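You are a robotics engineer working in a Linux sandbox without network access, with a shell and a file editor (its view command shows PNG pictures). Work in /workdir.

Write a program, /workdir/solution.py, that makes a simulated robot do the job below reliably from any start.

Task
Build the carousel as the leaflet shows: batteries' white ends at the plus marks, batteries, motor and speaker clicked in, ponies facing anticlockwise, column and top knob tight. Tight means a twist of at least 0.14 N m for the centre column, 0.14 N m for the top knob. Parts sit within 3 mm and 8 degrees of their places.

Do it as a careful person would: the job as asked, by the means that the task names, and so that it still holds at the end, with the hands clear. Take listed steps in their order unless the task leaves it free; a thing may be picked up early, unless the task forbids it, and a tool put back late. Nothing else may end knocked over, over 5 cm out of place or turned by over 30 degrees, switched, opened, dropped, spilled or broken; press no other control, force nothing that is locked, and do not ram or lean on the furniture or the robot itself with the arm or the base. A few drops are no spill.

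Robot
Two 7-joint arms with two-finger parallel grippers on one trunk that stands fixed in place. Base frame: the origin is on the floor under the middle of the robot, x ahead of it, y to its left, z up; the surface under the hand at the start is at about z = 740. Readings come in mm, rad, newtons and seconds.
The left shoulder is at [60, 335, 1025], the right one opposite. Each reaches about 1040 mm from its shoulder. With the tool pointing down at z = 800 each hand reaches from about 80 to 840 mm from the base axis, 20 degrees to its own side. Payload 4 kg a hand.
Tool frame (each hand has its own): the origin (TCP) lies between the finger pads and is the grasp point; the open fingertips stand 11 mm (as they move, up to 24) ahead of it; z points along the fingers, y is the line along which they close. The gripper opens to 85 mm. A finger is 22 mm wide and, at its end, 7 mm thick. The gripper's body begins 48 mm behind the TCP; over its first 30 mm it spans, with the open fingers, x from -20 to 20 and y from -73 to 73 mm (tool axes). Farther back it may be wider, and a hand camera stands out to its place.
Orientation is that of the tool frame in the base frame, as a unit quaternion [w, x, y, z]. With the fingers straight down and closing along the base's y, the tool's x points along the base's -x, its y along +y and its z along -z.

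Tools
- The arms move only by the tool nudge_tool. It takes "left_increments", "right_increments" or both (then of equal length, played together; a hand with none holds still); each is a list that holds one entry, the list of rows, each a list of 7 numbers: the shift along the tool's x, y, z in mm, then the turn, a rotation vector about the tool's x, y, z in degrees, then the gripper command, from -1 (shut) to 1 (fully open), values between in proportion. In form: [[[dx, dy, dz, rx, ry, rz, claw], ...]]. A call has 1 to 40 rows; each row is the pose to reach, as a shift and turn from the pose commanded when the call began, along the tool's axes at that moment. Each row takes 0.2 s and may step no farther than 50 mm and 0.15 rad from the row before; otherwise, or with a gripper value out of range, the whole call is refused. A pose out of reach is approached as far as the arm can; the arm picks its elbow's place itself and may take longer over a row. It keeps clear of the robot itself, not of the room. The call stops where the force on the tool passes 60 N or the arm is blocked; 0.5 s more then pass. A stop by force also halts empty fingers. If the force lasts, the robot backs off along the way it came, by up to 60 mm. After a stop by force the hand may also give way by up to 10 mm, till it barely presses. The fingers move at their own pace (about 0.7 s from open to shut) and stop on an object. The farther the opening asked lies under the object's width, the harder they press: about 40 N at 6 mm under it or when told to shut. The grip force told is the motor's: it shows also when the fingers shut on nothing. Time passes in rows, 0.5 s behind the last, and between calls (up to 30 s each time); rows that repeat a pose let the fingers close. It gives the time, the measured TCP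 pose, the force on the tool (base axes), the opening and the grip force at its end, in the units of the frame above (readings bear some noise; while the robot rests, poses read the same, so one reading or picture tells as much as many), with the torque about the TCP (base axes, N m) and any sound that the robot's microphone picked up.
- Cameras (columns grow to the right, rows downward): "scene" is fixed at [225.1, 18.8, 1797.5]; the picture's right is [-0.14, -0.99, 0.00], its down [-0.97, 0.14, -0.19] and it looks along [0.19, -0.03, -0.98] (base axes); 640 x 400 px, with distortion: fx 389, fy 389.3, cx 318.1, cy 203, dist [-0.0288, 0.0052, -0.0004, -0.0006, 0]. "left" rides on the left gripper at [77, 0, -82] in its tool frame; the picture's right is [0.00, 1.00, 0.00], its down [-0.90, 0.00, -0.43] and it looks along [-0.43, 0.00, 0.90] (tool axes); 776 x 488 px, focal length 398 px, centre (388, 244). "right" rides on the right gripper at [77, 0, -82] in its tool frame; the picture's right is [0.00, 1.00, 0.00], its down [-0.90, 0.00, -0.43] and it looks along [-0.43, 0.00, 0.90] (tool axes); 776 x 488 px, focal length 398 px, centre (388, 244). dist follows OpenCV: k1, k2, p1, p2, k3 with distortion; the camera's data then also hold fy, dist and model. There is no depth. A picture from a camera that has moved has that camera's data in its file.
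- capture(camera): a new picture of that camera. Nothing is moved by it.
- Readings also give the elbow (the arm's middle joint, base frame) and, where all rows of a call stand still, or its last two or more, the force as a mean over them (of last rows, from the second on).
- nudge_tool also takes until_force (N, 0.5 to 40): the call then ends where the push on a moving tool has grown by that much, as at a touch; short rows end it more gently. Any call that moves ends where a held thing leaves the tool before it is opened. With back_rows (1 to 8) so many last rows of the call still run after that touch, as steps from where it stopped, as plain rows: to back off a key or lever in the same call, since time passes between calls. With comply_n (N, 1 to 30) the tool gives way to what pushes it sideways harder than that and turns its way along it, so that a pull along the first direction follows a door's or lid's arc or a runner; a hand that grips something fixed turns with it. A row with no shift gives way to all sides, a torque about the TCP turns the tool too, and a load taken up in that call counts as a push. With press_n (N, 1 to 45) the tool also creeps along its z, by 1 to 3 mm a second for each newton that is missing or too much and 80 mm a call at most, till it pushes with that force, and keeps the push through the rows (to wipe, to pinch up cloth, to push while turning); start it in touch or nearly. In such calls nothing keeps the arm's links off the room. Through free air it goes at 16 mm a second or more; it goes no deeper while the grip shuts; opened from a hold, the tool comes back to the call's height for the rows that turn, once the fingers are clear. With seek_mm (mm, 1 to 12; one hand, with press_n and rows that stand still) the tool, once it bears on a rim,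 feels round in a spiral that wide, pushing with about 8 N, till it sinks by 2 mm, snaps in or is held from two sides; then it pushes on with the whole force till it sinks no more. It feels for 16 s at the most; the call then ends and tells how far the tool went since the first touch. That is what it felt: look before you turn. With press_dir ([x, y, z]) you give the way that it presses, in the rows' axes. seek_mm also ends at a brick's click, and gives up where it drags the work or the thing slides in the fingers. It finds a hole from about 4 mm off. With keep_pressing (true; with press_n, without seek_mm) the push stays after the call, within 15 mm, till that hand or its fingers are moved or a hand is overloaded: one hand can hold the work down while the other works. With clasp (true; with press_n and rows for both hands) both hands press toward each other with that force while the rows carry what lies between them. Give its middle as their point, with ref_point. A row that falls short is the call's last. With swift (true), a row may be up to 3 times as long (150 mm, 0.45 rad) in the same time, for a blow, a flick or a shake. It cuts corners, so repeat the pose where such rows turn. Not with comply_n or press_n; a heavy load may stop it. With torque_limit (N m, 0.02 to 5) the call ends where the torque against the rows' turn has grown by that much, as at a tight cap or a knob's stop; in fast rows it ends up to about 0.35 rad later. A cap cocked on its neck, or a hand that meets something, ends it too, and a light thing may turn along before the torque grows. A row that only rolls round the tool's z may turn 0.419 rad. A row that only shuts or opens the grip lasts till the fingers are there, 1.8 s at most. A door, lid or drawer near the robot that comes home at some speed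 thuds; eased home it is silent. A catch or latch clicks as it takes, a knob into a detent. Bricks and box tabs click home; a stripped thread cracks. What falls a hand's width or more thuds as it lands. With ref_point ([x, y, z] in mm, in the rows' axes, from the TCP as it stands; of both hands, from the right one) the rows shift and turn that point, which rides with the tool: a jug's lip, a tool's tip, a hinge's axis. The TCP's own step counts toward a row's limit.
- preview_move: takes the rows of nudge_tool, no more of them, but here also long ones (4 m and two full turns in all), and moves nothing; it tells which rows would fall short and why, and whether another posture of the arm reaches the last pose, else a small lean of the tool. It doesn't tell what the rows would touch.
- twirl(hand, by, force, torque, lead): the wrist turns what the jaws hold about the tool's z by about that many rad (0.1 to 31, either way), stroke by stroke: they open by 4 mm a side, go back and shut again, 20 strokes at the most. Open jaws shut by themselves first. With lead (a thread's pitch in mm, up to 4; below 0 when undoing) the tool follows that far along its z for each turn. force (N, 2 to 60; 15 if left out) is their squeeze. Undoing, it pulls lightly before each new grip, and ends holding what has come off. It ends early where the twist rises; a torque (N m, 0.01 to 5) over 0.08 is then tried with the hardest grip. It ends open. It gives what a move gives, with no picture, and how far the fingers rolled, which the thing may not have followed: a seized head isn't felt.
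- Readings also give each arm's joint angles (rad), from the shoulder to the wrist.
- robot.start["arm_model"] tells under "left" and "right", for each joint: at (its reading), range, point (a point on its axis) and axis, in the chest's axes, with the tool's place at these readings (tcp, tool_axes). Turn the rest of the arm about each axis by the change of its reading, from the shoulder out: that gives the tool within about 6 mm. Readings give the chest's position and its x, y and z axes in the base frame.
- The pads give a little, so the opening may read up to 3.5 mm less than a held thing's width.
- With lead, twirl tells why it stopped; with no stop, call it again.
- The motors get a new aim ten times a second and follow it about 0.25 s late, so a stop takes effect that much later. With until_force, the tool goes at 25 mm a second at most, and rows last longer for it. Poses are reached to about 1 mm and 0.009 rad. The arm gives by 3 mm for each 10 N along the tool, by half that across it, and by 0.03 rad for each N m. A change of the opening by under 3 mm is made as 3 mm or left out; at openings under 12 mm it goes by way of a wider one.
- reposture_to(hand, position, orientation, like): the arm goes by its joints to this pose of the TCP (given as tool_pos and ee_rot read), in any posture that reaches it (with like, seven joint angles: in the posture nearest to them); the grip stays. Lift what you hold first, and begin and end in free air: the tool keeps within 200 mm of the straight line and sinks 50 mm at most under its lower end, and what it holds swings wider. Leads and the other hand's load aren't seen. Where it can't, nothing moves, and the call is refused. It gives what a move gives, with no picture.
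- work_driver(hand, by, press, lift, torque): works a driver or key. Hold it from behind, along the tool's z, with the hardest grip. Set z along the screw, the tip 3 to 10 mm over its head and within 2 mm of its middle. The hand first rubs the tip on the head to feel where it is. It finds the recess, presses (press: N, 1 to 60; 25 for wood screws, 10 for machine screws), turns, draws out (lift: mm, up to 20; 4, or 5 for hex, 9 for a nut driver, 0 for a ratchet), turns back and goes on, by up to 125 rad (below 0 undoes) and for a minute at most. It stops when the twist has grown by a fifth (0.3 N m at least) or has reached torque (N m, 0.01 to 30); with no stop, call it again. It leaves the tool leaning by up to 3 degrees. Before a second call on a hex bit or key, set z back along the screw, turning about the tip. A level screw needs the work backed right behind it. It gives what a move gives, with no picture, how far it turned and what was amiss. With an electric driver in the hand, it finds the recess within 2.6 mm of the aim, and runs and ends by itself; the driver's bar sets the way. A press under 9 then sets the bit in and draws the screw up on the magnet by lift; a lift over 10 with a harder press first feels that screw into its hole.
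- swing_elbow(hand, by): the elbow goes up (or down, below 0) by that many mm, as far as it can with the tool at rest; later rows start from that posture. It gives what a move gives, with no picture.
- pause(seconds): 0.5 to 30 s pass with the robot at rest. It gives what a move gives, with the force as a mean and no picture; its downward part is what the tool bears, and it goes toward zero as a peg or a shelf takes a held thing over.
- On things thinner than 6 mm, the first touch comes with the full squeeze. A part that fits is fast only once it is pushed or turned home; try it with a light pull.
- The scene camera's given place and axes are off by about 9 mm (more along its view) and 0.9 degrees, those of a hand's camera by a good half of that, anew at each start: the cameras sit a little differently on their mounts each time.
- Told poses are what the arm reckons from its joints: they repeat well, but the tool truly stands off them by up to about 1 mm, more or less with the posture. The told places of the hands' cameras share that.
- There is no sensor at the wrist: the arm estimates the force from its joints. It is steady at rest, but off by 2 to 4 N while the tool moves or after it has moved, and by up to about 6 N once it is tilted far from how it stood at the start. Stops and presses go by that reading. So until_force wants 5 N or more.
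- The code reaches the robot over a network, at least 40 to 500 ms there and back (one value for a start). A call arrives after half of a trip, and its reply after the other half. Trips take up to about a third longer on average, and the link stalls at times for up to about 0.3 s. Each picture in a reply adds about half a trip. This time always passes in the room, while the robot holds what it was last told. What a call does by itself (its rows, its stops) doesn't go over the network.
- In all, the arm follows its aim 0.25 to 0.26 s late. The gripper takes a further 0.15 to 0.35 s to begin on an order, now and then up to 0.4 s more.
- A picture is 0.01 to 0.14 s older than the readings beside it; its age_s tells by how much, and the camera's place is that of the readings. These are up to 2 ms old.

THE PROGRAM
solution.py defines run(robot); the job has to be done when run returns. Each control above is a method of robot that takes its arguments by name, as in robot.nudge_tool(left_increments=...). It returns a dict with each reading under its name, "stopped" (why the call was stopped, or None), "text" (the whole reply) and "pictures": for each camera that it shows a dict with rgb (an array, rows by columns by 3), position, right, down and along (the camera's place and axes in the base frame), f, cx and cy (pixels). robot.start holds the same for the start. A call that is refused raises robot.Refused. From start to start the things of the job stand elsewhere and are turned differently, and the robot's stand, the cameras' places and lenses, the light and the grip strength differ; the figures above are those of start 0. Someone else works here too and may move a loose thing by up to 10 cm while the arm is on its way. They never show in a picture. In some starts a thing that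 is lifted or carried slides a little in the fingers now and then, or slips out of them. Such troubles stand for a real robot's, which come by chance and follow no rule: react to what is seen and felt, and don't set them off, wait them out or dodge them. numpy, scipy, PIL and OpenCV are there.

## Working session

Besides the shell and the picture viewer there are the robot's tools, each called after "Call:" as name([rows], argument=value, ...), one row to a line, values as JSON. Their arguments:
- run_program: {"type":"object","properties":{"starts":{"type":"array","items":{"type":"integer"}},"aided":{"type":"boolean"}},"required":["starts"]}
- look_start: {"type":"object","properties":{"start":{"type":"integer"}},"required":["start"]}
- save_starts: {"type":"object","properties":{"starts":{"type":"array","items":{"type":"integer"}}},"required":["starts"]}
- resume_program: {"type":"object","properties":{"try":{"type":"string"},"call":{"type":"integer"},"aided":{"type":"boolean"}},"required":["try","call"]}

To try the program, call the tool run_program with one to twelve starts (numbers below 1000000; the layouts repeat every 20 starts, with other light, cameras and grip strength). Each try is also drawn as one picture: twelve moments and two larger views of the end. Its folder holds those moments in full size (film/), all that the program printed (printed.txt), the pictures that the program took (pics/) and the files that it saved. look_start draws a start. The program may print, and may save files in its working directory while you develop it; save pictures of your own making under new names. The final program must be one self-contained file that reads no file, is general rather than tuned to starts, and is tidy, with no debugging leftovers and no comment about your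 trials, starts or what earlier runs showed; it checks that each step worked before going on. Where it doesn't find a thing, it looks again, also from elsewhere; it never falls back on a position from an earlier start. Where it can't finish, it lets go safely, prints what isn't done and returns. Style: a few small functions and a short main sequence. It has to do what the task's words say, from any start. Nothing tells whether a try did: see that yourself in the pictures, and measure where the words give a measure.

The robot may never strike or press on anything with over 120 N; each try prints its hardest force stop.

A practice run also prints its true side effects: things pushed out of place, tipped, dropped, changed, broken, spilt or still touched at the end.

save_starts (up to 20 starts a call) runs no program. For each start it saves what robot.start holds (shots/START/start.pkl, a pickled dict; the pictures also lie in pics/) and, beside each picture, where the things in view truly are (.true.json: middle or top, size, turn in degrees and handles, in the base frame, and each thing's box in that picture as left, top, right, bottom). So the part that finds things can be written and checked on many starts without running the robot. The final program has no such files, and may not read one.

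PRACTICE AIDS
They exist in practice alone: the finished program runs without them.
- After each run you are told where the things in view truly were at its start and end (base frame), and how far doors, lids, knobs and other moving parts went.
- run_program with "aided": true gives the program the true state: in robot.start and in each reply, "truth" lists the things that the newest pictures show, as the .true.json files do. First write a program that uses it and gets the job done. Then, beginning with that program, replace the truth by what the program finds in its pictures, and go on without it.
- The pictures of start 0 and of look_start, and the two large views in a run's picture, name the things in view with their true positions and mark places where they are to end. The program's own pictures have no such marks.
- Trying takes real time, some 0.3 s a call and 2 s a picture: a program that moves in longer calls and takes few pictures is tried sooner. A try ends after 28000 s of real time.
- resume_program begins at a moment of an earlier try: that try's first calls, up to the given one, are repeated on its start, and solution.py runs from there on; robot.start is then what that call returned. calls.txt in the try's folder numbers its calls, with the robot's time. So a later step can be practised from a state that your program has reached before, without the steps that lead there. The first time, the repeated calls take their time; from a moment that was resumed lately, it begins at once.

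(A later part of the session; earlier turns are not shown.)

View /tmp/a.png

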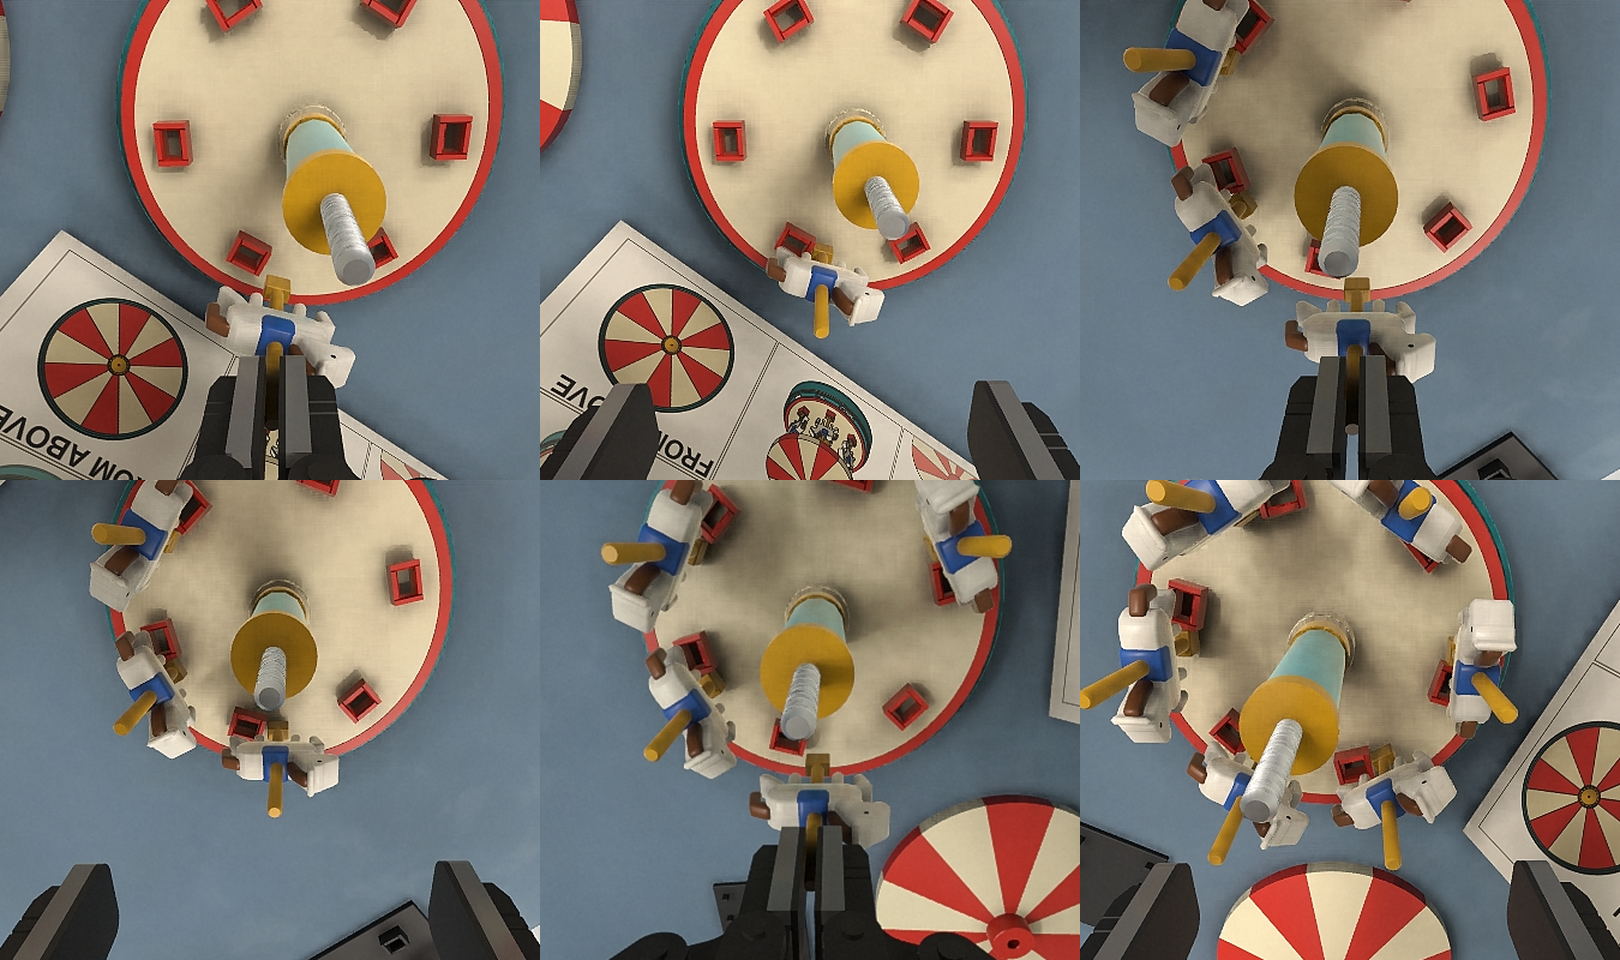

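```bash
cd /workdir/dev; cat src/a_geom.py src/c_vision.py
```

```text
"""Builds the toy carousel with two arms, guided by the hand cameras.

Lengths are in mm, angles in degrees and forces in N. Poses are 4 x 4 matrices in the robot's base frame.
Each part has its origin at the middle of its underside, with z up.
"""
from contextlib import suppress
from copy import copy
from dataclasses import dataclass, field, replace
from functools import cache
from itertools import islice, pairwise, product

import cv2
import numpy as np
from numpy.linalg import inv, norm
from scipy.spatial.transform import Rotation

TABLE = 740.0


class Trouble(Exception):
    """Something did not work out, and may be tried again."""


class Failure(Exception):
    """The job cannot be finished."""


# ---------------------------------------------------------------- poses

def frame(rotation, place=(0, 0, 0)):
    T = np.tile(np.eye(4), np.shape(place)[:-1] + (1, 1))
    T[..., :3, :3], T[..., :3, 3] = rotation.as_matrix(), place
    return T


def pose(x=0.0, y=0.0, z=0.0, yaw=0.0, pitch=0.0, roll=0.0):
    return frame(Rotation.from_euler("ZYX", [yaw, pitch, roll], degrees=True), (x, y, z))


def lattice(xs, ys, zs):
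    """Unturned poses at all these places."""
    return frame(Rotation.identity(), np.stack(np.meshgrid(xs, ys, zs), axis=-1).reshape(-1, 3))


def about(pivot, T):
    """The motion T, turning about a point other than the origin."""
    return pose(*pivot) @ T @ inv(pose(*pivot))


def from_step(step):
    """The pose for a shift and a rotation vector."""
    return frame(Rotation.from_rotvec(step[..., 3:], degrees=True), step[..., :3])


def to_step(T):
    return np.r_[T[:3, 3], Rotation.from_matrix(T[:3, :3]).as_rotvec(degrees=True)]


def apply(T, points):
    return np.asarray(points) @ T[:3, :3].T + T[:3, 3]


def unit(v):
    return v / np.maximum(norm(v, axis=-1, keepdims=True), 1e-9)


def heading(v):
    return np.degrees(np.arctan2(v[1], v[0]))


def yaw_of(T):
    return heading(T[:2, 0])


def tilt_of(T):
    return np.degrees(np.arccos(np.clip(T[2, 2], -1, 1)))


def level(T):
    return pose(*T[:3, 3], yaw_of(T))


def apart(A, B):
    """The level distance between two poses."""
    return norm((A - B)[..., :2, 3], axis=-1)


DOWN = pose(pitch=180)


# ---------------------------------------------------------------- seeing

def colour_features(rgb):
    logs = np.log(rgb + 8)
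    return np.dstack([logs[..., 0] - logs[..., 1], logs[..., 2] - logs[..., 1], logs.mean(axis=2)])


def mat_colour(views):
    """The commonest colour in the middle of the table."""
    points, samples = patch(range(440, 720, 16), range(-300, 301, 16), [TABLE])[:, :3], []
    for view in views:
        cells = view.cells(view.project(points))
        samples.extend(view.features[cells][view.clear[cells] > 0])
    samples = np.array(samples)
    alike = norm(samples[::5, None, :2] - samples[:, :2], axis=-1) < 0.06
    return np.median(samples[alike[alike.sum(1).argmax()]], axis=0)


def finger_solids(opening):
    """The pads and the links behind them, in the tool's frame."""
    y, tip = opening / 2, 24.2 - max(0.0, opening - 25) ** 2 / 280
    pad = patch((-11, 0, 11), (y, y + 7), (tip, tip - 38))[:, :3]
    back = patch((-8, 8), [y + 12.5], (tip - 6, tip - 38))[:, :3]
    corners = [(y, tip - 37), (y + 14, tip - 37), (y + 25, tip - 41), (y + 31, tip - 46),
               (48 + 0.6 * y, -42), (64 + 0.3 * y, -62), (5, -62)]
    links = [(x, *yz) for x in (-16, -8, 0, 8, 16) for yz in corners]
    return [np.array(solid) * (1, side, 1) for solid in (np.vstack([pad, back]), links) for side in (1, -1)]


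class View:
    """A picture of a hand camera. The camera's told place is steadier than the tool's, so it gives that too."""

    def __init__(self, arm, picture):
        axes = np.array([picture["right"], picture["down"], picture["along"]]).T
        self.arm, self.focal = arm, picture["f"]
        self.told = frame(Rotation.from_matrix(axes), picture["position"])
        arm.brackets.append(to_step(inv(arm.tool) @ self.told))
        self.tool = self.told @ inv(from_step(np.mean(arm.brackets, axis=0)))
        self.rgb = cv2.GaussianBlur(picture["rgb"].astype(np.float32), (0, 0), 0.6)
        self.features = colour_features(self.rgb)
        self.glare = np.clip((self.rgb[..., :2].min(-1) - 238) / 10, 0, 1)
        self.size = np.array(self.rgb.shape[1::-1])
        self.clear = np.zeros(self.rgb.shape[:2], np.uint8)
        self.clear[4:-4, 4:-4] = 1
        self.hide(finger_solids(arm.width), self.tool)

    @property
    def camera(self):
        return self.told @ self.arm.mount

    def project(self, points):
        q = apply(inv(self.camera), points)
        return q[..., :2] / np.maximum(q[..., 2:], 5.0) * self.focal + (self.size - 1) / 2

    def hide(self, solids, T):
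        for solid in solids:
            hull = cv2.convexHull(self.project(apply(T, solid)).round().astype(np.int32))
            cv2.fillConvexPoly(self.clear, hull, 0)
            cv2.polylines(self.clear, [hull], True, 0, 4)

    def behind(self, things):
        """The same picture, leaving out what these things cover."""
        view = copy(self)
        view.clear = self.clear.copy()
        for thing in things:
            view.hide(thing.kind.solids, thing.pose)
        return view

    def cells(self, pixels):
        column, row = np.moveaxis(np.clip(pixels + 0.5, 0, self.size - 1).astype(int), -1, 0)
        return row, column

    def faces(self, points, facing):
        return (unit(self.camera[:3, 3] - points) * facing).sum(-1) >= 0.03 * norm(facing, axis=-1)

    def match(self, colour, cells, clipped=0.9):
        """How well these pixels match the colour, from 0 to 1. Clipped pixels may be of any light colour."""
        if colour.startswith("not "):
            return 1 - self.match(colour[4:], cells, 0.5)
        if "|" in colour:
            return np.max([self.match(one, cells, clipped) for one in colour.split("|")], axis=0)
        mean, spread = np.float32(COLOURS[colour]).reshape(2, 3)
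        distance = ((self.features[cells] - (self.arm.mat + mean)) / spread) ** 2 @ np.ones(3, np.float32)
        match = 1 / (1 + (distance / 3) ** 3)
        return match + (clipped - match) * self.glare[cells] if mean[2] > 0.1 else match


def spot_match(views, colour, spots, poses):
    """How well one group of spots matches at each pose, and which share of it is in sight."""
    def turned(vectors):
        return np.tensordot(poses[:, :3, :3], vectors, (2, 1)).swapaxes(1, 2)

    places = poses[:, None, :3, 3]
    points, match, seen, due = turned(spots[:, :3]) + places, 0, 0, 0
    for view in views:
        counts = view.faces(places, turned(spots[:, 6:9])) if spots[:, 6:9].any() else np.ones(points.shape[:2])
        cells = view.cells(view.project(points))
        clear = view.clear[cells] * counts
        match, seen, due = match + (view.match(colour, cells) * clear).sum(1), seen + clear.sum(1), due + counts.sum(1)
    return (match + 0.05) / (seen + 0.1), (seen + 0.01) / (due + 0.01)


def rate(views, spots, poses, floor=0.0):
    """Scores poses from 0 to 1, dropping those at which a group of spots matches under the floor."""
    total, sight = np.zeros(len(poses)), np.zeros(len(poses))
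    for colour, group in spots:
        match, seen = spot_match(views, colour, group, poses)
        keep = match >= floor
        poses, total, sight = poses[keep], (total + np.log(match))[keep], (sight + seen)[keep]
    return poses, np.exp(total / len(spots) ** 0.5) * np.minimum(1, 0.2 + sight / len(spots))


def likeness(view, kind, T):
    return rate([view], kind.spots, T[None])[1][0]


def varied(poses, motions):
    """Each pose with each of the motions."""
    return (poses[:, None] @ motions).reshape(-1, 4, 4)


def best_of(views, spots, poses, motions, floor, number, wanted=None):
    """The best-scoring variations of the poses, best first, and their scores. They are rated batch by batch."""
    best, top = np.zeros((0, 4, 4)), np.zeros(0)
    for batch in np.array_split(poses, 1 + len(poses) * len(motions) // 20000):
        batch = varied(batch, motions)
        batch, scores = rate(views, spots, batch[wanted(batch)] if wanted else batch, floor)
        order = np.argsort(-np.r_[top, scores])[:number]
        best, top = np.r_[best, batch][order], np.r_[top, scores][order]
    return best, top


def polish(view, kind, T):
    """The middle of the best-scoring poses near this one."""
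    for scale in (1.0, 0.5, 0.25):
        shifts = np.arange(-2, 3) * scale * kind.grid / 2
        turns = np.degrees(shifts / kind.radius) * 1.5 if kind.period else [0]
        steps = np.array(list(product(shifts, shifts, [0], [0], [0], turns)))
        _, scores = rate([view], kind.spots, T @ from_step(steps))
        T = T @ from_step(np.average(steps, axis=0, weights=np.exp(40 * (scores - scores.max()))))
    return scores.max(), T


def on_table(view, kind, T):
    """A factor that favours hits with the table top around them."""
    match, _ = spot_match([view], TABLE_TOP, ring(kind.radius + 10, 0), T[None])
    return 1.0 if kind is PONY else 0.6 + 0.4 * min(1.0, match[0] / 0.7)


def detect(view, kind, centre, span, z=TABLE):
    """The likeliest upright poses of a kind within a square round the centre, best first, each with its score."""
    def in_sight(poses):
        return view.clear[view.cells(view.project(poses[:, :3, 3] + kind.spots[0][1][:, :3].mean(0)))] > 0

    steps = np.arange(-span, span + 1, kind.grid)
    row, across = lattice(centre[0] + steps, centre[1], z), lattice(0, steps, 0)
    poses, _ = best_of([view], kind.spots[:3], row, across, 0.25, 3000, in_sight)
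    turns = [pose(yaw=a) for a in np.arange(0, kind.period or 1, min(15, 1.5 * np.degrees(kind.grid / kind.radius)))]
    poses, scores = best_of([view], kind.spots[3:] + kind.spots[:3], poses, turns, 0.1, 3000)
    found = []
    while len(poses) and len(found) < kind.count + 2 and scores[0] > 0.1:
        found.append(polish(view, kind, poses[0]))
        others = apart(poses, poses[0]) > 0.55 * kind.radius + 4
        poses, scores = poses[others], scores[others]
    return sorted(found, key=lambda hit: -hit[0])


def detect_fallen(views, kind, topples, centre, span, rivals):
    """Likely poses of a part that is none of its rivals: at any height and, if it topples, any way up."""
    def is_new(poses):
        middles = [apply(rival, middle) for rival in rivals] + [np.zeros(3)]
        return norm((poses @ np.r_[middle, 1])[:, None, :3] - middles, axis=-1).min(1) > 14

    random, spots = np.random.default_rng(0), kind.core if topples else kind.spots
    pivot, middle = spots[0][1][:, :3].mean(0), (0, 0, kind.height / 2)
    steps = np.arange(-span, span + 1, max(3, kind.grid))
    row, across = lattice(centre[0] + steps, centre[1], TABLE) @ pose(*-pivot), lattice(0, steps, range(2, 90, 3))
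    poses, _ = best_of(views, spots[:1 + kind.squat if topples else 3], row, across, 0.4, 2000)
    turns = Rotation.from_quat(random.normal(size=(600 if topples else 60, 4)) * (topples, topples, 1, 1))
    motions = about(pivot, frame(turns, np.zeros((len(turns), 3))))
    for scale in np.geomspace(1.5, 0.15, 12):
        poses, _ = best_of(views, spots[1:] + spots[:1], poses, motions, 0.03, 200, is_new)
        steps = random.normal(size=(100, 6)) * (1, 1, 1.5, 3 * topples, 3 * topples, 20)
        motions = about(middle, from_step(steps * scale))
    flip = about(np.vstack([group for _, group in spots])[:, :3].mean(0), pose(pitch=180))
    return varied(poses[:1], [np.eye(4), flip][:1 + topples])


def outline(view, samples):
    """Where edge samples lie in the picture, and their outward normals there."""
    points, tangents = samples[:, :3], samples[:, 3:6]
    points = points + unit(np.cross(tangents, view.camera[:3, 3] - points)) * samples[:, 9:10]
    pixels = view.project(points)
    along = unit(view.project(points + 0.1 * tangents) - pixels)
    return pixels, np.c_[-along[:, 1], along[:, 0]]


def find_edges(view, samples, reach):
    """The picture's edges near the samples: their pixels, normals and strengths, and which are in sight."""
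    pixels, normals = outline(view, samples)
    steps = np.arange(-reach - 1, reach + 1.01, 0.5)
    across = pixels[:, None] + normals[:, None] * steps[:, None]
    along = normals[:, None, ::-1] * (1, -1)
    profile = sum(cv2.remap(view.rgb, np.float32(across + k * along), None, cv2.INTER_CUBIC,
                            borderMode=cv2.BORDER_REPLICATE) for k in (-1, 0, 1)) / 3
    profile = np.dstack([profile / np.exp(view.arm.mat[2]), colour_features(np.maximum(profile, 0))[..., :2]])
    light, hue = np.split(profile[:, :-2] - profile[:, 2:], [3], axis=-1)
    wanted_light, wanted_hue = np.split(samples[:, None, 10:], [3], axis=-1)
    change = np.where(wanted_light.any(-1), (light * wanted_light).sum(-1), norm(light, axis=-1))
    change *= np.where(wanted_hue.any(-1), np.clip((hue * wanted_hue).sum(-1) / 0.07, 0, 1), 1)
    before, here, after = change[:, :-2], change[:, 1:-1], change[:, 2:]
    peaks = np.where((here >= before) & (here > after), here * np.exp(-(steps[2:-2] / reach) ** 2), 0)
    best = np.arange(len(samples)), peaks.argmax(1)
    between = np.clip((before - after) / np.minimum(before - 2 * here + after, -1e-6), -1, 1)
    offsets = steps[2:-2][best[1]] + between[best] / 4
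    in_sight = (view.clear[view.cells(pixels)] > 0) & view.faces(samples[:, :3], samples[:, 6:9])
    strength = np.clip(peaks[best] * 25 - 0.4, 0, 1)
    return pixels + normals * offsets[:, None], normals, strength * in_sight, in_sight


def solve(model, spreads, farthest):
    """Fits numbers with these expected spreads so that the model's edges meet those in the pictures.

    model(numbers) gives pairs of a view and edge samples. Returns the numbers and the share of edges that are met.
    """
    spreads = np.array(spreads, float)
    numbers, free = np.zeros(len(spreads)), spreads > 0
    for reach in [pixels for pixels in (24, 14, 8, 5, 3, 2, 1.5) if pixels <= farthest]:
        found = [find_edges(view, samples, reach) for view, samples in model(numbers)]
        strength = np.concatenate([f[2] for f in found])

        def misses(trial):
            return np.concatenate([((outline(view, samples)[0] - f[0]) * f[1]).sum(1)
                                   for (view, samples), f in zip(model(trial), found)])

        miss = left = misses(numbers)
        slopes = np.array([(misses(numbers + 0.01 * e) - miss) / 0.01 for e in np.eye(len(spreads))[free]])
        for scale in np.linspace(reach, reach / 4, 8):
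            weighted = slopes * strength / (1 + (left / scale) ** 2)
            step = -np.linalg.solve(weighted @ slopes.T + np.diag(spreads[free] ** -2),
                                    weighted @ miss + numbers[free] / spreads[free] ** 2)
            left = miss + step @ slopes
        numbers[free] += step
    model(numbers)
    return numbers, (strength / (1 + left ** 4)).sum() / (sum(f[3].sum() for f in found) + 3)


def refine(views, kind, T, spreads=(20, 20, 0, 0, 0, 30), reach=8, axes=None):
    """The pose near T at which the kind's edges fit best, and the share of them that are met.

    The spreads are those of shifts along the axes and of turns about them; these are the thing's own unless given.
    """
    def varied_by(step):
        return T @ from_step(step) if axes is None else axes @ from_step(step) @ inv(axes) @ T

    spreads = np.array(spreads) * (1, 1, 1, 1, 1, kind.period > 0)
    step, share = solve(lambda s: [(view, moved(kind.edges, varied_by(s))) for view in views], spreads, reach)
    return varied_by(step), share


def dot_side(views, T):
    """The motor's two flat sides look alike but for the dot. Gives the pose, this or its upturned twin, that agrees."""
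    up, down = sorted((T, T @ pose(z=MOTOR.height, roll=180)), key=tilt_of)
    return up if spot_match(views, "dot|red", upper(ring(1, MOTOR.height, 6)), up[None])[0][0] > 0.08 else down
```

```bash
cd /workdir/dev; cat src/b_models.py
```

```text
# ---------------------------------------------------------------- shapes
# A curve is an array of samples: point, tangent, the way it faces (zero: all ways), radius of a rod round it.
# A solid is the array of the corners of a convex body.

def curve(points, tangents, facing=0.0, radius=0.0):
    zero = np.zeros_like(points, float)
    return np.c_[points, zero + tangents, zero + facing, zero[:, 0] + radius]


def ring(r, z, n=24, face=0, x=0.0, start=0.5):
    """An anticlockwise circle; with face 1 only its near half counts, with -1 only its far half."""
    a = np.radians(start + np.arange(n) * 360 / n)
    out = np.c_[np.cos(a), np.sin(a), 0 * a]
    return curve(out * r + [x, 0, z], np.cross([0, 0, 1], out), out * face)


def line(a, b, n=4, radius=0.0, facing=0.0):
    a, b = np.array(a, float), np.array(b, float)
    return curve(np.linspace(a, b, n + 2)[1:-1], unit(b - a), facing, radius)


def rod(a, b, radius, n=8):
    """Both outlines of a cylinder."""
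    return np.vstack([line(a, b, n, radius), line(b, a, n, radius)])


def ball(radius, z, n):
    """The far half of a sphere's outline."""
    return np.c_[ring(0, z, n, -1)[:, :9], np.full(n, radius)]


def polygon(corners, z, face=0, pitch=2.0):
    corners = np.c_[corners, np.full(len(corners), z)]
    return np.vstack([line(a, b, max(1, int(norm(b - a) / pitch) - 1), facing=face * np.cross(unit(b - a), [0, 0, 1]))
                      for a, b in zip(corners, np.roll(corners, -1, axis=0))])


def oblong(x0, x1, half, z, face=0, pitch=2.0):
    return polygon([(x0, -half), (x1, -half), (x1, half), (x0, half)], z, face, pitch)


def hexagon(flats, z, start=0):
    return polygon(ring(flats / 3 ** 0.5, z, 6, start=start)[:, :2], z, pitch=1.2)


def patch(xs, ys, zs):
    return curve(np.array(list(product(xs, ys, zs)), float), 0.0)


def spine(*heights):
    return patch([0], [0], heights)


def halo(r, height, n=12):
    """Points that are seen just outside an upright drum."""
    return np.vstack([ring(r, 0, n, 1), ring(r, height, n, -1)])


def upper(*curves):
    """Curves that are seen only from above."""
    samples = np.vstack(curves)
    samples[:, 6:9] = (0, 0, 1)
    return samples


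def moved(samples, *poses):
    return np.vstack([np.c_[apply(T, samples[:, :3]), samples[:, 3:6] @ T[:3, :3].T,
                            samples[:, 6:9] @ T[:3, :3].T, samples[:, 9:]] for T in poses])


def drum(r, z0, z1):
    n = max(8, int(r / 2))
    return np.vstack([ring(r, z0, n), ring(r, z1, n)])[:, :3]


def block(x0, x1, half, z0, z1):
    return patch((x0, x1), (-half, half), (z0, z1))[:, :3]


def copies(solid, poses):
    return [apply(T, solid) for T in poses]


# ---------------------------------------------------------------- the kit
# Colours are told against the blue mat: log(red / green), log(blue / green), log(brightness), then their spreads.

COLOURS = {
    "mat": (0.0, -0.01, -0.15, 0.06, 0.05, 0.4),
    "border": (0.14, -0.11, 0.2, 0.03, 0.025, 0.35),
    "other mat": (-0.04, -0.3, -0.2, 0.06, 0.05, 0.3),
    "teal": (-0.95, -0.08, -0.55, 0.42, 0.08, 0.6),
    "sheen": (-0.15, -0.125, -0.05, 0.15, 0.035, 0.5),
    "white": (0.2, -0.2, 0.4, 0.04, 0.035, 0.35),
    "cream": (0.235, -0.3, 0.45, 0.06, 0.05, 0.35),
    "silver": (0.15, -0.14, 0.3, 0.06, 0.05, 0.35),
    "black": (0.16, -0.15, -0.85, 0.08, 0.07, 0.4),
    "dim": (0.03, -0.04, -1.05, 0.08, 0.06, 0.25),
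    "slate": (0.06, -0.14, -0.6, 0.08, 0.035, 0.4),
    "grey": (0.19, -0.2, -0.3, 0.05, 0.05, 0.25),
    "red": (1.15, -0.28, -0.3, 0.33, 0.1, 0.5),
    "green": (-0.2, -0.34, -0.6, 0.12, 0.07, 0.25),
    "yellow": (0.44, -1.15, -0.25, 0.1, 0.35, 0.5),
    "sky": (-0.28, -0.08, 0.05, 0.08, 0.05, 0.4),
    "blue": (-0.2, 0.42, -0.35, 0.17, 0.19, 0.5),
    "brown": (0.57, -0.46, -0.5, 0.14, 0.12, 0.5),
    "dot": (0.8, -0.2, -0.4, 0.24, 0.07, 0.5),
}
TABLE_TOP = "mat|border|other mat"
# How red, green, blue, log(red / green) and log(blue / green) change across an edge.
CHANGES = {
    "any": (0, 0, 0, 0, 0),
    "lighter": (1, 1, 1, 0, 0),
    "darker": (-1, -1, -1, 0, 0),
    "to red": (0, -1, -1, 0, 0),
    "from red": (0, 1, 1, 0, 0),
    "to teal": (-1, 1, 1, 0, 0),
    "from teal": (1, 0, 0, 0, 0),
    "to brown": (0, 0, 0, 1, 0),
    "to green": (0, 0, 0, 0, -1),
    "to yellow": (0, 0, 0, 0, -1),
    "from yellow": (0, 0, 0, 0, 1),
}
SIXTHS = [pose(yaw=60 * k) for k in range(6)]
BAYS = [pose(y=43), pose(y=-43)]
PLUSES = [pose(21, 63, 4.2), pose(21, -63, 4.2)]


@dataclass(eq=False)
class Kind:
    """What a thing looks like. The first three groups of spots hardly depend on how it is turned."""
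    name: str
    spots: list
    solids: list
    edges: np.ndarray = None
    period: int = 0
    grid: float = 2.0
    count: int = 1
    width: float = 0.0
    tips: tuple = ()
    grips: tuple = tuple(range(0, 360, 15))
    leeway: int = 0
    spare_grips: tuple = ()
    shank: int = 0
    core: list = None

    @property
    def radius(self):
        return norm(np.vstack(self.solids)[:, :2], axis=1).max()

    @property
    def height(self):
        return np.vstack(self.solids)[:, 2].max()

    @property
    def squat(self):
        return self.height < self.width


def edges(*groups):
    """Joins curves, each with the change of colour from its outer (right) side to its inner side."""
    return np.vstack([np.c_[samples, np.tile(unit(CHANGES[change]), (len(samples), 1))] for change, samples in groups])


def plus_outline():
    arm = np.vstack([line((2, -2, 0), (8, -2, 0), 3), line((8, -2, 0), (8, 2, 0), 1), line((8, 2, 0), (2, 2, 0), 3)])
    return moved(arm, *[pose(yaw=90 * k) for k in range(4)])


def cell_end(x):
    """The outline of a battery's end: its upper arc if it faces away, else its lower arc."""
    arc = ring(7, 0, 24, start=7.5)
    return moved(upper(arc[arc[:, 0] > 4]), pose(x, 0, 7, pitch=90), pose(x, 0, 7, pitch=-90))


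def flanks(*curves):
    """Curves as they are seen from a pony's right side, and their mirror images for its left side."""
    right = np.vstack(curves)
    right[:, 6:9] = (0, -1, 0)
    return np.vstack([right, right * (1, -1, 1, -1, 1, -1, 1, -1, 1, 1)])


BASE = Kind(
    "base",
    [("teal|sheen", ring(40, 10, 7)), ("teal|sheen", np.vstack([ring(76, 4, 24, 1), ring(74, 24, 24, -1)])),
     ("not teal", halo(84, 26, 24)), ("not teal", moved(patch((-27.4, 27.6), (-3, 3), [18]), *BAYS)),
     ("white|silver", moved(ring(3, 0, 4, start=0), *PLUSES))],
    [drum(80, 0, 4), drum(6, 0, 44), drum(3, 44, 56), drum(16.7, 0, 9) - (50, 0, 0), block(26, 56, 12, 0, 9),
     *copies(block(18, 29, 10, 0, 17), BAYS), *copies(block(-29, -18, 10, 0, 17), BAYS),
     *copies(block(77, 80, 11, 0, 26), [pose(yaw=a) for a in range(0, 360, 15)])],
    edges(("from teal", moved(plus_outline(), *PLUSES)), ("from teal", hexagon(10, 44, 30)),
          ("from teal", moved(np.vstack([oblong(-28.5, -26.3, 6, 19), oblong(26.5, 28.7, 6, 19)]), *BAYS)),
          ("to teal", ring(80, 25.7, 80, -1)), ("darker", ring(77, 25.7, 80)),
          ("lighter", ring(16.7, 9, x=-50)), ("darker", ring(14.55, 9, x=-50))),
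    period=360, grid=5, width=10, tips=(0, 0, 31), grips=(30, 90, 150, 210, 270, 330))
BATTERY = Kind(
    "battery",
    [("green", ring(2, 7, 3)), ("green", ring(5, 7, 6)), ("not green", ring(30, 7, 8)),
     ("green", patch((-22, -14), (-3, 3), [12])), ("green", patch([7.5], (-4, 4), [12.5])),
     ("white", patch((12.5, 21), (-3, 3), [13])),
     ("not green", patch((-20, -5), (-12, 12), [7])), ("not white", patch([17], (-12, 12), [7]))],
    [block(-25, 25, 7, 0, 14)],
    edges(("to green", np.vstack([rod((-26, 0, 7), (11, 0, 7), 7, 12), moved(cell_end(24.8), pose(yaw=180))])),
          ("lighter", np.vstack([rod((10, 0, 7), (24, 0, 7), 7.1, 5), cell_end(23.45)])),
          ("lighter", moved(ring(7, 0, 30, 1), pose(9.75, 0, 7, pitch=90)))),
    period=360, count=2, width=14, tips=(0, 0, 3), grips=(0, 180),
    spare_grips=((-17, 0, 14), (17, 0, 14), (0, 90, 49)))
SPEAKER = Kind(
    "speaker",
    [("black", ring(7.8, 12, 8)), ("silver", ring(2, 13, 4)), ("silver", ring(11.4, 12, 12)),
     ("not black", halo(20, 12))],
    [drum(14, 0, 12)],
    edges(("darker", np.vstack([ring(14, 11.5, 40, -1), ring(13.85, 0, 24, 1), upper(ring(10.6, 11.9, 32))])),
          ("lighter", upper(ring(12.5, 11.9, 32), ring(5.1, 11.4, 16)))),
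    width=28, tips=(0, 0, 6.5),
    core=[("black", ring(5, 6, 6)), ("not black", ring(21, 6, 12)), ("black|dim", ring(12.5, 1.5, 12)),
          ("not mat", ring(12.5, 10.5, 12)), ("not black|dim", upper(ring(11.4, 12, 12), ring(2, 13, 4))),
          ("black|dim", upper(ring(7.8, 12, 8))), ("not black", np.vstack([ring(16, -2, 12), ring(16, 14, 12)]))])
MOTOR = Kind(
    "motor",
    [("dot", ring(0.8, 15, 3)), ("not dot", ring(4.8, 15, 8)), ("not red|cream|yellow", ring(7, 15, 8)),
     ("silver", patch((5, 8, 11), (-4, 4), [15])), ("black", patch([-6], (-1, 1), [14.5])),
     ("white|silver", patch((21, 23), [0], [8])), ("not white", patch([22], (-7, 7), [8]))],
    [block(-9, 16.3, 6.8, 0, 15), block(-9, 16.3, 10, 3, 12), block(-11.5, 25, 3, 4, 11)],
    edges(("to red", upper(ring(2.75, 15, 16))), ("lighter", upper(oblong(-2.9, 16.2, 6.8, 15))),
          ("any", moved(upper(oblong(-2.9, 16.2, 6.8, 0)), pose(roll=180))),
          ("lighter", rod((19, 0, 7.5), (25, 0, 7.5), 3, 4))),
    period=360, width=20, tips=(3.75, 0, 6), grips=(0, 180), spare_grips=((-9, 0, 20), (9, 0, 20), (3, 90, 36.5)),
    core=[("white", patch((20.5, 22, 23.5), [0], [7.5])), ("not white", ring(7, 7.5, 8, x=22)),
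          ("slate", patch((-7, -5), (-6, 0, 6), (4, 11))), ("silver", patch((3, 8, 13), (-2, 2), (5.5, 9.5))),
          ("not mat|teal|green|black", patch((0, 7, 14), (-5, 5), (3, 12))),
          ("not silver", patch([-13], (-5, 5), [7.5]))])
GEAR = Kind(
    "crown gear",
    [("black|grey", ring(2, 15, 4)), ("white", ring(20, 5, 12)), ("not white", halo(29, 5, 16)),
     ("white", ring(7.7, 15, 8))],
    [drum(24.4, 0, 5), drum(9.3, 0, 15)],
    edges(("lighter", ring(24.4, 5, 40, -1)), ("lighter", ring(9.3, 15)), ("darker", hexagon(10.5, 15))),
    period=60, width=18.6, tips=(0, 0, 7))
TURNTABLE = Kind(
    "turntable",
    [("cream", ring(32, 4, 7)), ("cream", ring(66, 4, 17)), ("not cream", halo(76, 4, 24)),
     ("red", ring(72.5, 4, 24)), ("red", moved(patch([54], (-6.5, 6.5), [11]), *SIXTHS)),
     ("cream", moved(patch([54], (-17, 17), [6]), *SIXTHS))],
    [drum(75, 0, 4.2), drum(13, 0, 16), *copies(block(48, 60, 8, 0, 14), SIXTHS)],
    edges(("to brown", np.vstack([ring(75, 4.2, 80, -1), ring(75, 0, 80, 1)])), ("from red", ring(70, 4.2, 80)),
          ("darker", hexagon(10.5, 16)), ("lighter", ring(13, 16)),
          ("to red", moved(oblong(48.1, 59.9, 7.9, 14, -1, 3), *SIXTHS)),
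          ("to red", moved(oblong(48.1, 59.9, 7.9, 4.2, 1, 3), *SIXTHS))),
    period=60, grid=4, width=26, tips=(0, 0, 7))
COLUMN = Kind(
    "centre column",
    [("sky|teal", np.vstack([ring(8, z, 6, 1) for z in (25, 45)])), ("yellow", ring(8, 86, 8)),
     ("not yellow", ring(15, 88, 12, -1)), ("not yellow", spine(95, 110)),
     ("not mat", ring(9, 5, 8, 1))],
    [drum(11, 0, 87), drum(3, 87, 123)],
    edges(("to yellow", np.vstack([ring(11, 87, 32, -1), ring(11, 81, 32, 1), ring(11, 0, 32, 1)])),
          ("from yellow", ring(10, 14, 24, 1)), ("to teal", rod((0, 0, 14), (0, 0, 76), 10, 12)),
          ("any", rod((0, 0, 90), (0, 0, 122), 2.9, 6))),
    width=21, tips=(0, 0, 62), shank=45,
    core=[("yellow", spine(5)), ("sky|teal", spine(25, 45, 65)), ("yellow", ring(7, 85, 6)), ("yellow", ring(7, 3, 6)),
          ("sky|teal", np.vstack([ring(7, 25, 6), ring(7, 65, 6)]))])
PONY = Kind(
    "pony",
    [("yellow", spine(68, 75, 82)), ("blue|yellow", ring(3.7, 49, 8)), ("not yellow", ring(7, 86, 8, -1)),
     ("white", patch((-13, -9), (-3, 3), [47])), ("white", patch((16, 21), (-3, 3), [56])),
     ("brown", patch([-20], [0], [44]))],
    [block(-5, 5, 3, 0, 12), block(-24, 21, 6, 22, 50), block(6, 25, 6, 45, 66), drum(2.5, 12, 84)],
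    edges(("to yellow", np.vstack([ring(2.5, 84, 12, -1), rod((0, 0, 50), (0, 0, 85), 2.5)])),
          ("to yellow", oblong(-5, 5, 3, 0, 1, 0.8)),
          ("to yellow", flanks(line((5, -3, 0), (5, -1, 12)), line((-5, -1, 12), (-5, -3, 0)))),
          ("darker", np.vstack([line((4.2, -6, 49), (4.2, 6, 49)), line((-5.35, 6, 49), (-5.35, -6, 49))])),
          ("darker", flanks(line((-5, -6, 40.9), (4, -6, 40.9), 5), moved(ring(0.6, 56.5, 8), pose(16, -6)))),
          ("lighter", flanks(line((-5, 4.15, 47.1), (-17, 4.15, 47.1), 6, 2))),
          ("to brown", flanks(line((-17, 2, 46.7), (-22, 2, 45), 5), line((-22.3, 2, 44), (-22.3, -2, 44), 3),
                              line((-22.7, -2, 34.8), (-20.3, -2, 34.8), 3)))),
    period=360, count=6, width=5, tips=(0, 0, 68), grips=(90, 270), leeway=45,
    core=[("yellow", spine(6)), ("yellow", spine(14, 20)), ("yellow", spine(66, 74, 82)),
          ("yellow", patch((-3.5, 3.5), [0], (2, 9))), ("not yellow", spine(-5, 38, 44, 89)),
          ("white|grey", np.vstack([patch((-12, 10), [0], (32, 41)), patch((15, 21), [0], [54])])),
          ("blue", patch([0], (-5, 5), [46])),
          ("brown", np.vstack([patch([-21], [0], (38, 44)), patch([8], [0], [56])]))])
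CANOPY = Kind(
    "canopy",
    [("red", ring(8, 40, 6)), ("not mat", ring(68, 11, 16)), ("not red", halo(81, 10, 24)),
     ("red", moved(patch((35, 65), (-6, 6), [17]), *[pose(yaw=15) @ T for T in SIXTHS])),
     ("cream", moved(patch((35, 65), (-6, 6), [17]), *[pose(yaw=45) @ T for T in SIXTHS]))],
    [drum(75, 0, 18), drum(50, 10, 28), drum(12, 28, 40)],
    edges(("any", np.vstack([ring(12, 40), ring(75, 10, 60, -1, start=3), ring(75, 0, 60, 1, start=3)])),
          ("darker", ring(3.4, 40, 12)),
          ("to red", moved(line((16, 0, 26.9), (76, 0, 9.7), 9), *SIXTHS)),
          ("from red", moved(line((16, 0, 26.9), (76, 0, 9.7), 9), *[pose(yaw=30) @ T for T in SIXTHS]))),
    period=60, grid=4, width=24, tips=(0, 0, 30))
COLLAR = Kind(
    "collar",
    [("cream", ring(6.8, 8, 8)), ("not cream", halo(14, 8)), ("not cream", ring(1, 8, 3))],
    [drum(10, 0, 8)],
    edges(("any", np.vstack([ring(9.9, 8, 40), ring(9.9, 0, 40, 1), ring(3.5, 8, 16)]))),
    width=20, tips=(0, 0, 2),
    core=[("cream", ring(3, 4, 6)), ("not cream", ring(16, 4, 12)),
          ("cream", np.vstack([ring(8.5, 1, 12), ring(8.5, 7, 12)])),
          ("not cream", np.vstack([ring(12.5, -2, 12), ring(12.5, 10, 12)]))])
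KNOB = Kind(
    "top knob",
    [("yellow", ring(8.5, 10, 8)), ("not yellow", halo(16, 22)), ("yellow", spine(22, 26)),
     *[("yellow", ring(1, z, 3)) for z in (9, 13, 17)]],
    [drum(11, 0, 13), drum(9, 13, 30)],
    edges(("to yellow", np.vstack([ring(10.9, 0, 40, 1), rod((0, 0, 0), (0, 0, 13), 11.1, 5)])),
          ("to yellow", np.vstack([ball(9.4, 16.3, 24), ball(1, 29.2, 8)]))),
    width=22, tips=(0, 0, 3),
    core=[("yellow", ring(3, 11, 3)), ("yellow", ring(9.5, 1, 12)), ("yellow", spine(24, 28)),
          ("not yellow", np.vstack([ring(10, 28, 8), spine(-4, -7)]))])
CELL_REST = Kind(
    "cell rest",
    [("black", ring(12, 4, 5)), ("black", ring(27, 4, 12)), ("not black", ring(53, 2, 16)),
     ("black", oblong(-31, 31, 26, 4, pitch=10)), ("not black", oblong(-41, 41, 36, 2, pitch=12))],
    [block(-36, 36, 31, 0, 4), *[drum(2, 0, 10) + (x, y, 0) for x in (-29, -11, 11, 29) for y in (-22, 22)]],
    period=180, grid=5)
PONY_STAND = Kind(
    "pony stand",
    [("black|white", ring(15, 5, 5)), ("black|white", ring(34, 5, 12)), ("not black", ring(108, 2, 16)),
     ("black", oblong(-86, 86, 35, 5, pitch=12)), ("not black", oblong(-99, 99, 47, 2, pitch=12))],
    [block(-92, 92, 40, 0, 5), *[block(-8, 8, 6, 0, 14) + (x, y, 0) for x in (-66, 0, 66) for y in (-25, 25)]],
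    period=180, grid=6)
LEAFLET = Kind(
    "leaflet",
    [("white", patch([3], [0], [5])), ("mat", patch([-9], [0], [0])), ("not mat", patch((10, 20, 30), [0], [30])),
     ("white", line((3, -215, 5), (3, 215, 5), 24)), ("not white", line((-8, -215, 0), (-8, 215, 0), 24)),
     ("not mat", patch([10], (-200, 200), [20])), ("not white", patch([3], (-222, 222), [5]))],
    [block(x, 270 - x, 212, 0, 2 * x + 30) for x in range(0, 135, 15)], period=360, grid=6)
PARTS = [BASE, TURNTABLE, CANOPY, PONY, COLUMN, GEAR, BATTERY, SPEAKER, KNOB, COLLAR, MOTOR]
FIXTURES = [LEAFLET, CELL_REST, PONY_STAND]
# Turns that a part's colours do not tell apart.
LOOKALIKES = {GEAR: [pose(yaw=a) for a in (0, 20, 40)], PONY: [pose(yaw=a) for a in range(0, 360, 90)],
              MOTOR: [about((0, 0, 7.5), pose(roll=a)) for a in range(0, 360, 24)]}


@dataclass(eq=False)
class Step:
    """A part's seat, told against the part in sight below it (the anchor), and how far above it the way is free."""
    kind: Kind
    anchor: Kind
    seat: np.ndarray
    entry: float
    slack: float
    fastening: str = ""


STEPS = [
    *[Step(BATTERY, BASE, bay @ pose(z=7.8), 15, 5.5, "click") for bay in BAYS],
    Step(SPEAKER, BASE, pose(-50, 0, 4), 9, 3.3, "click"),
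    Step(MOTOR, BASE, pose(43.75, 0, 4, yaw=180), 12, 4.5, "click"),
    Step(GEAR, BASE, pose(z=15, yaw=30), 45, 6),
    Step(TURNTABLE, BASE, pose(z=30, yaw=30), 30, 6),
    Step(COLUMN, TURNTABLE, pose(z=16), 14, 7, "screw"),
    *[Step(PONY, TURNTABLE, socket @ pose(54, 0, 4, yaw=90), 14, 5) for socket in SIXTHS],
    Step(CANOPY, TURNTABLE, pose(z=82, yaw=30), 44, 5),
    Step(COLLAR, CANOPY, pose(z=40), 22, 5),
    Step(KNOB, CANOPY, pose(z=48), 14, 7.5, "screw"),
]
```

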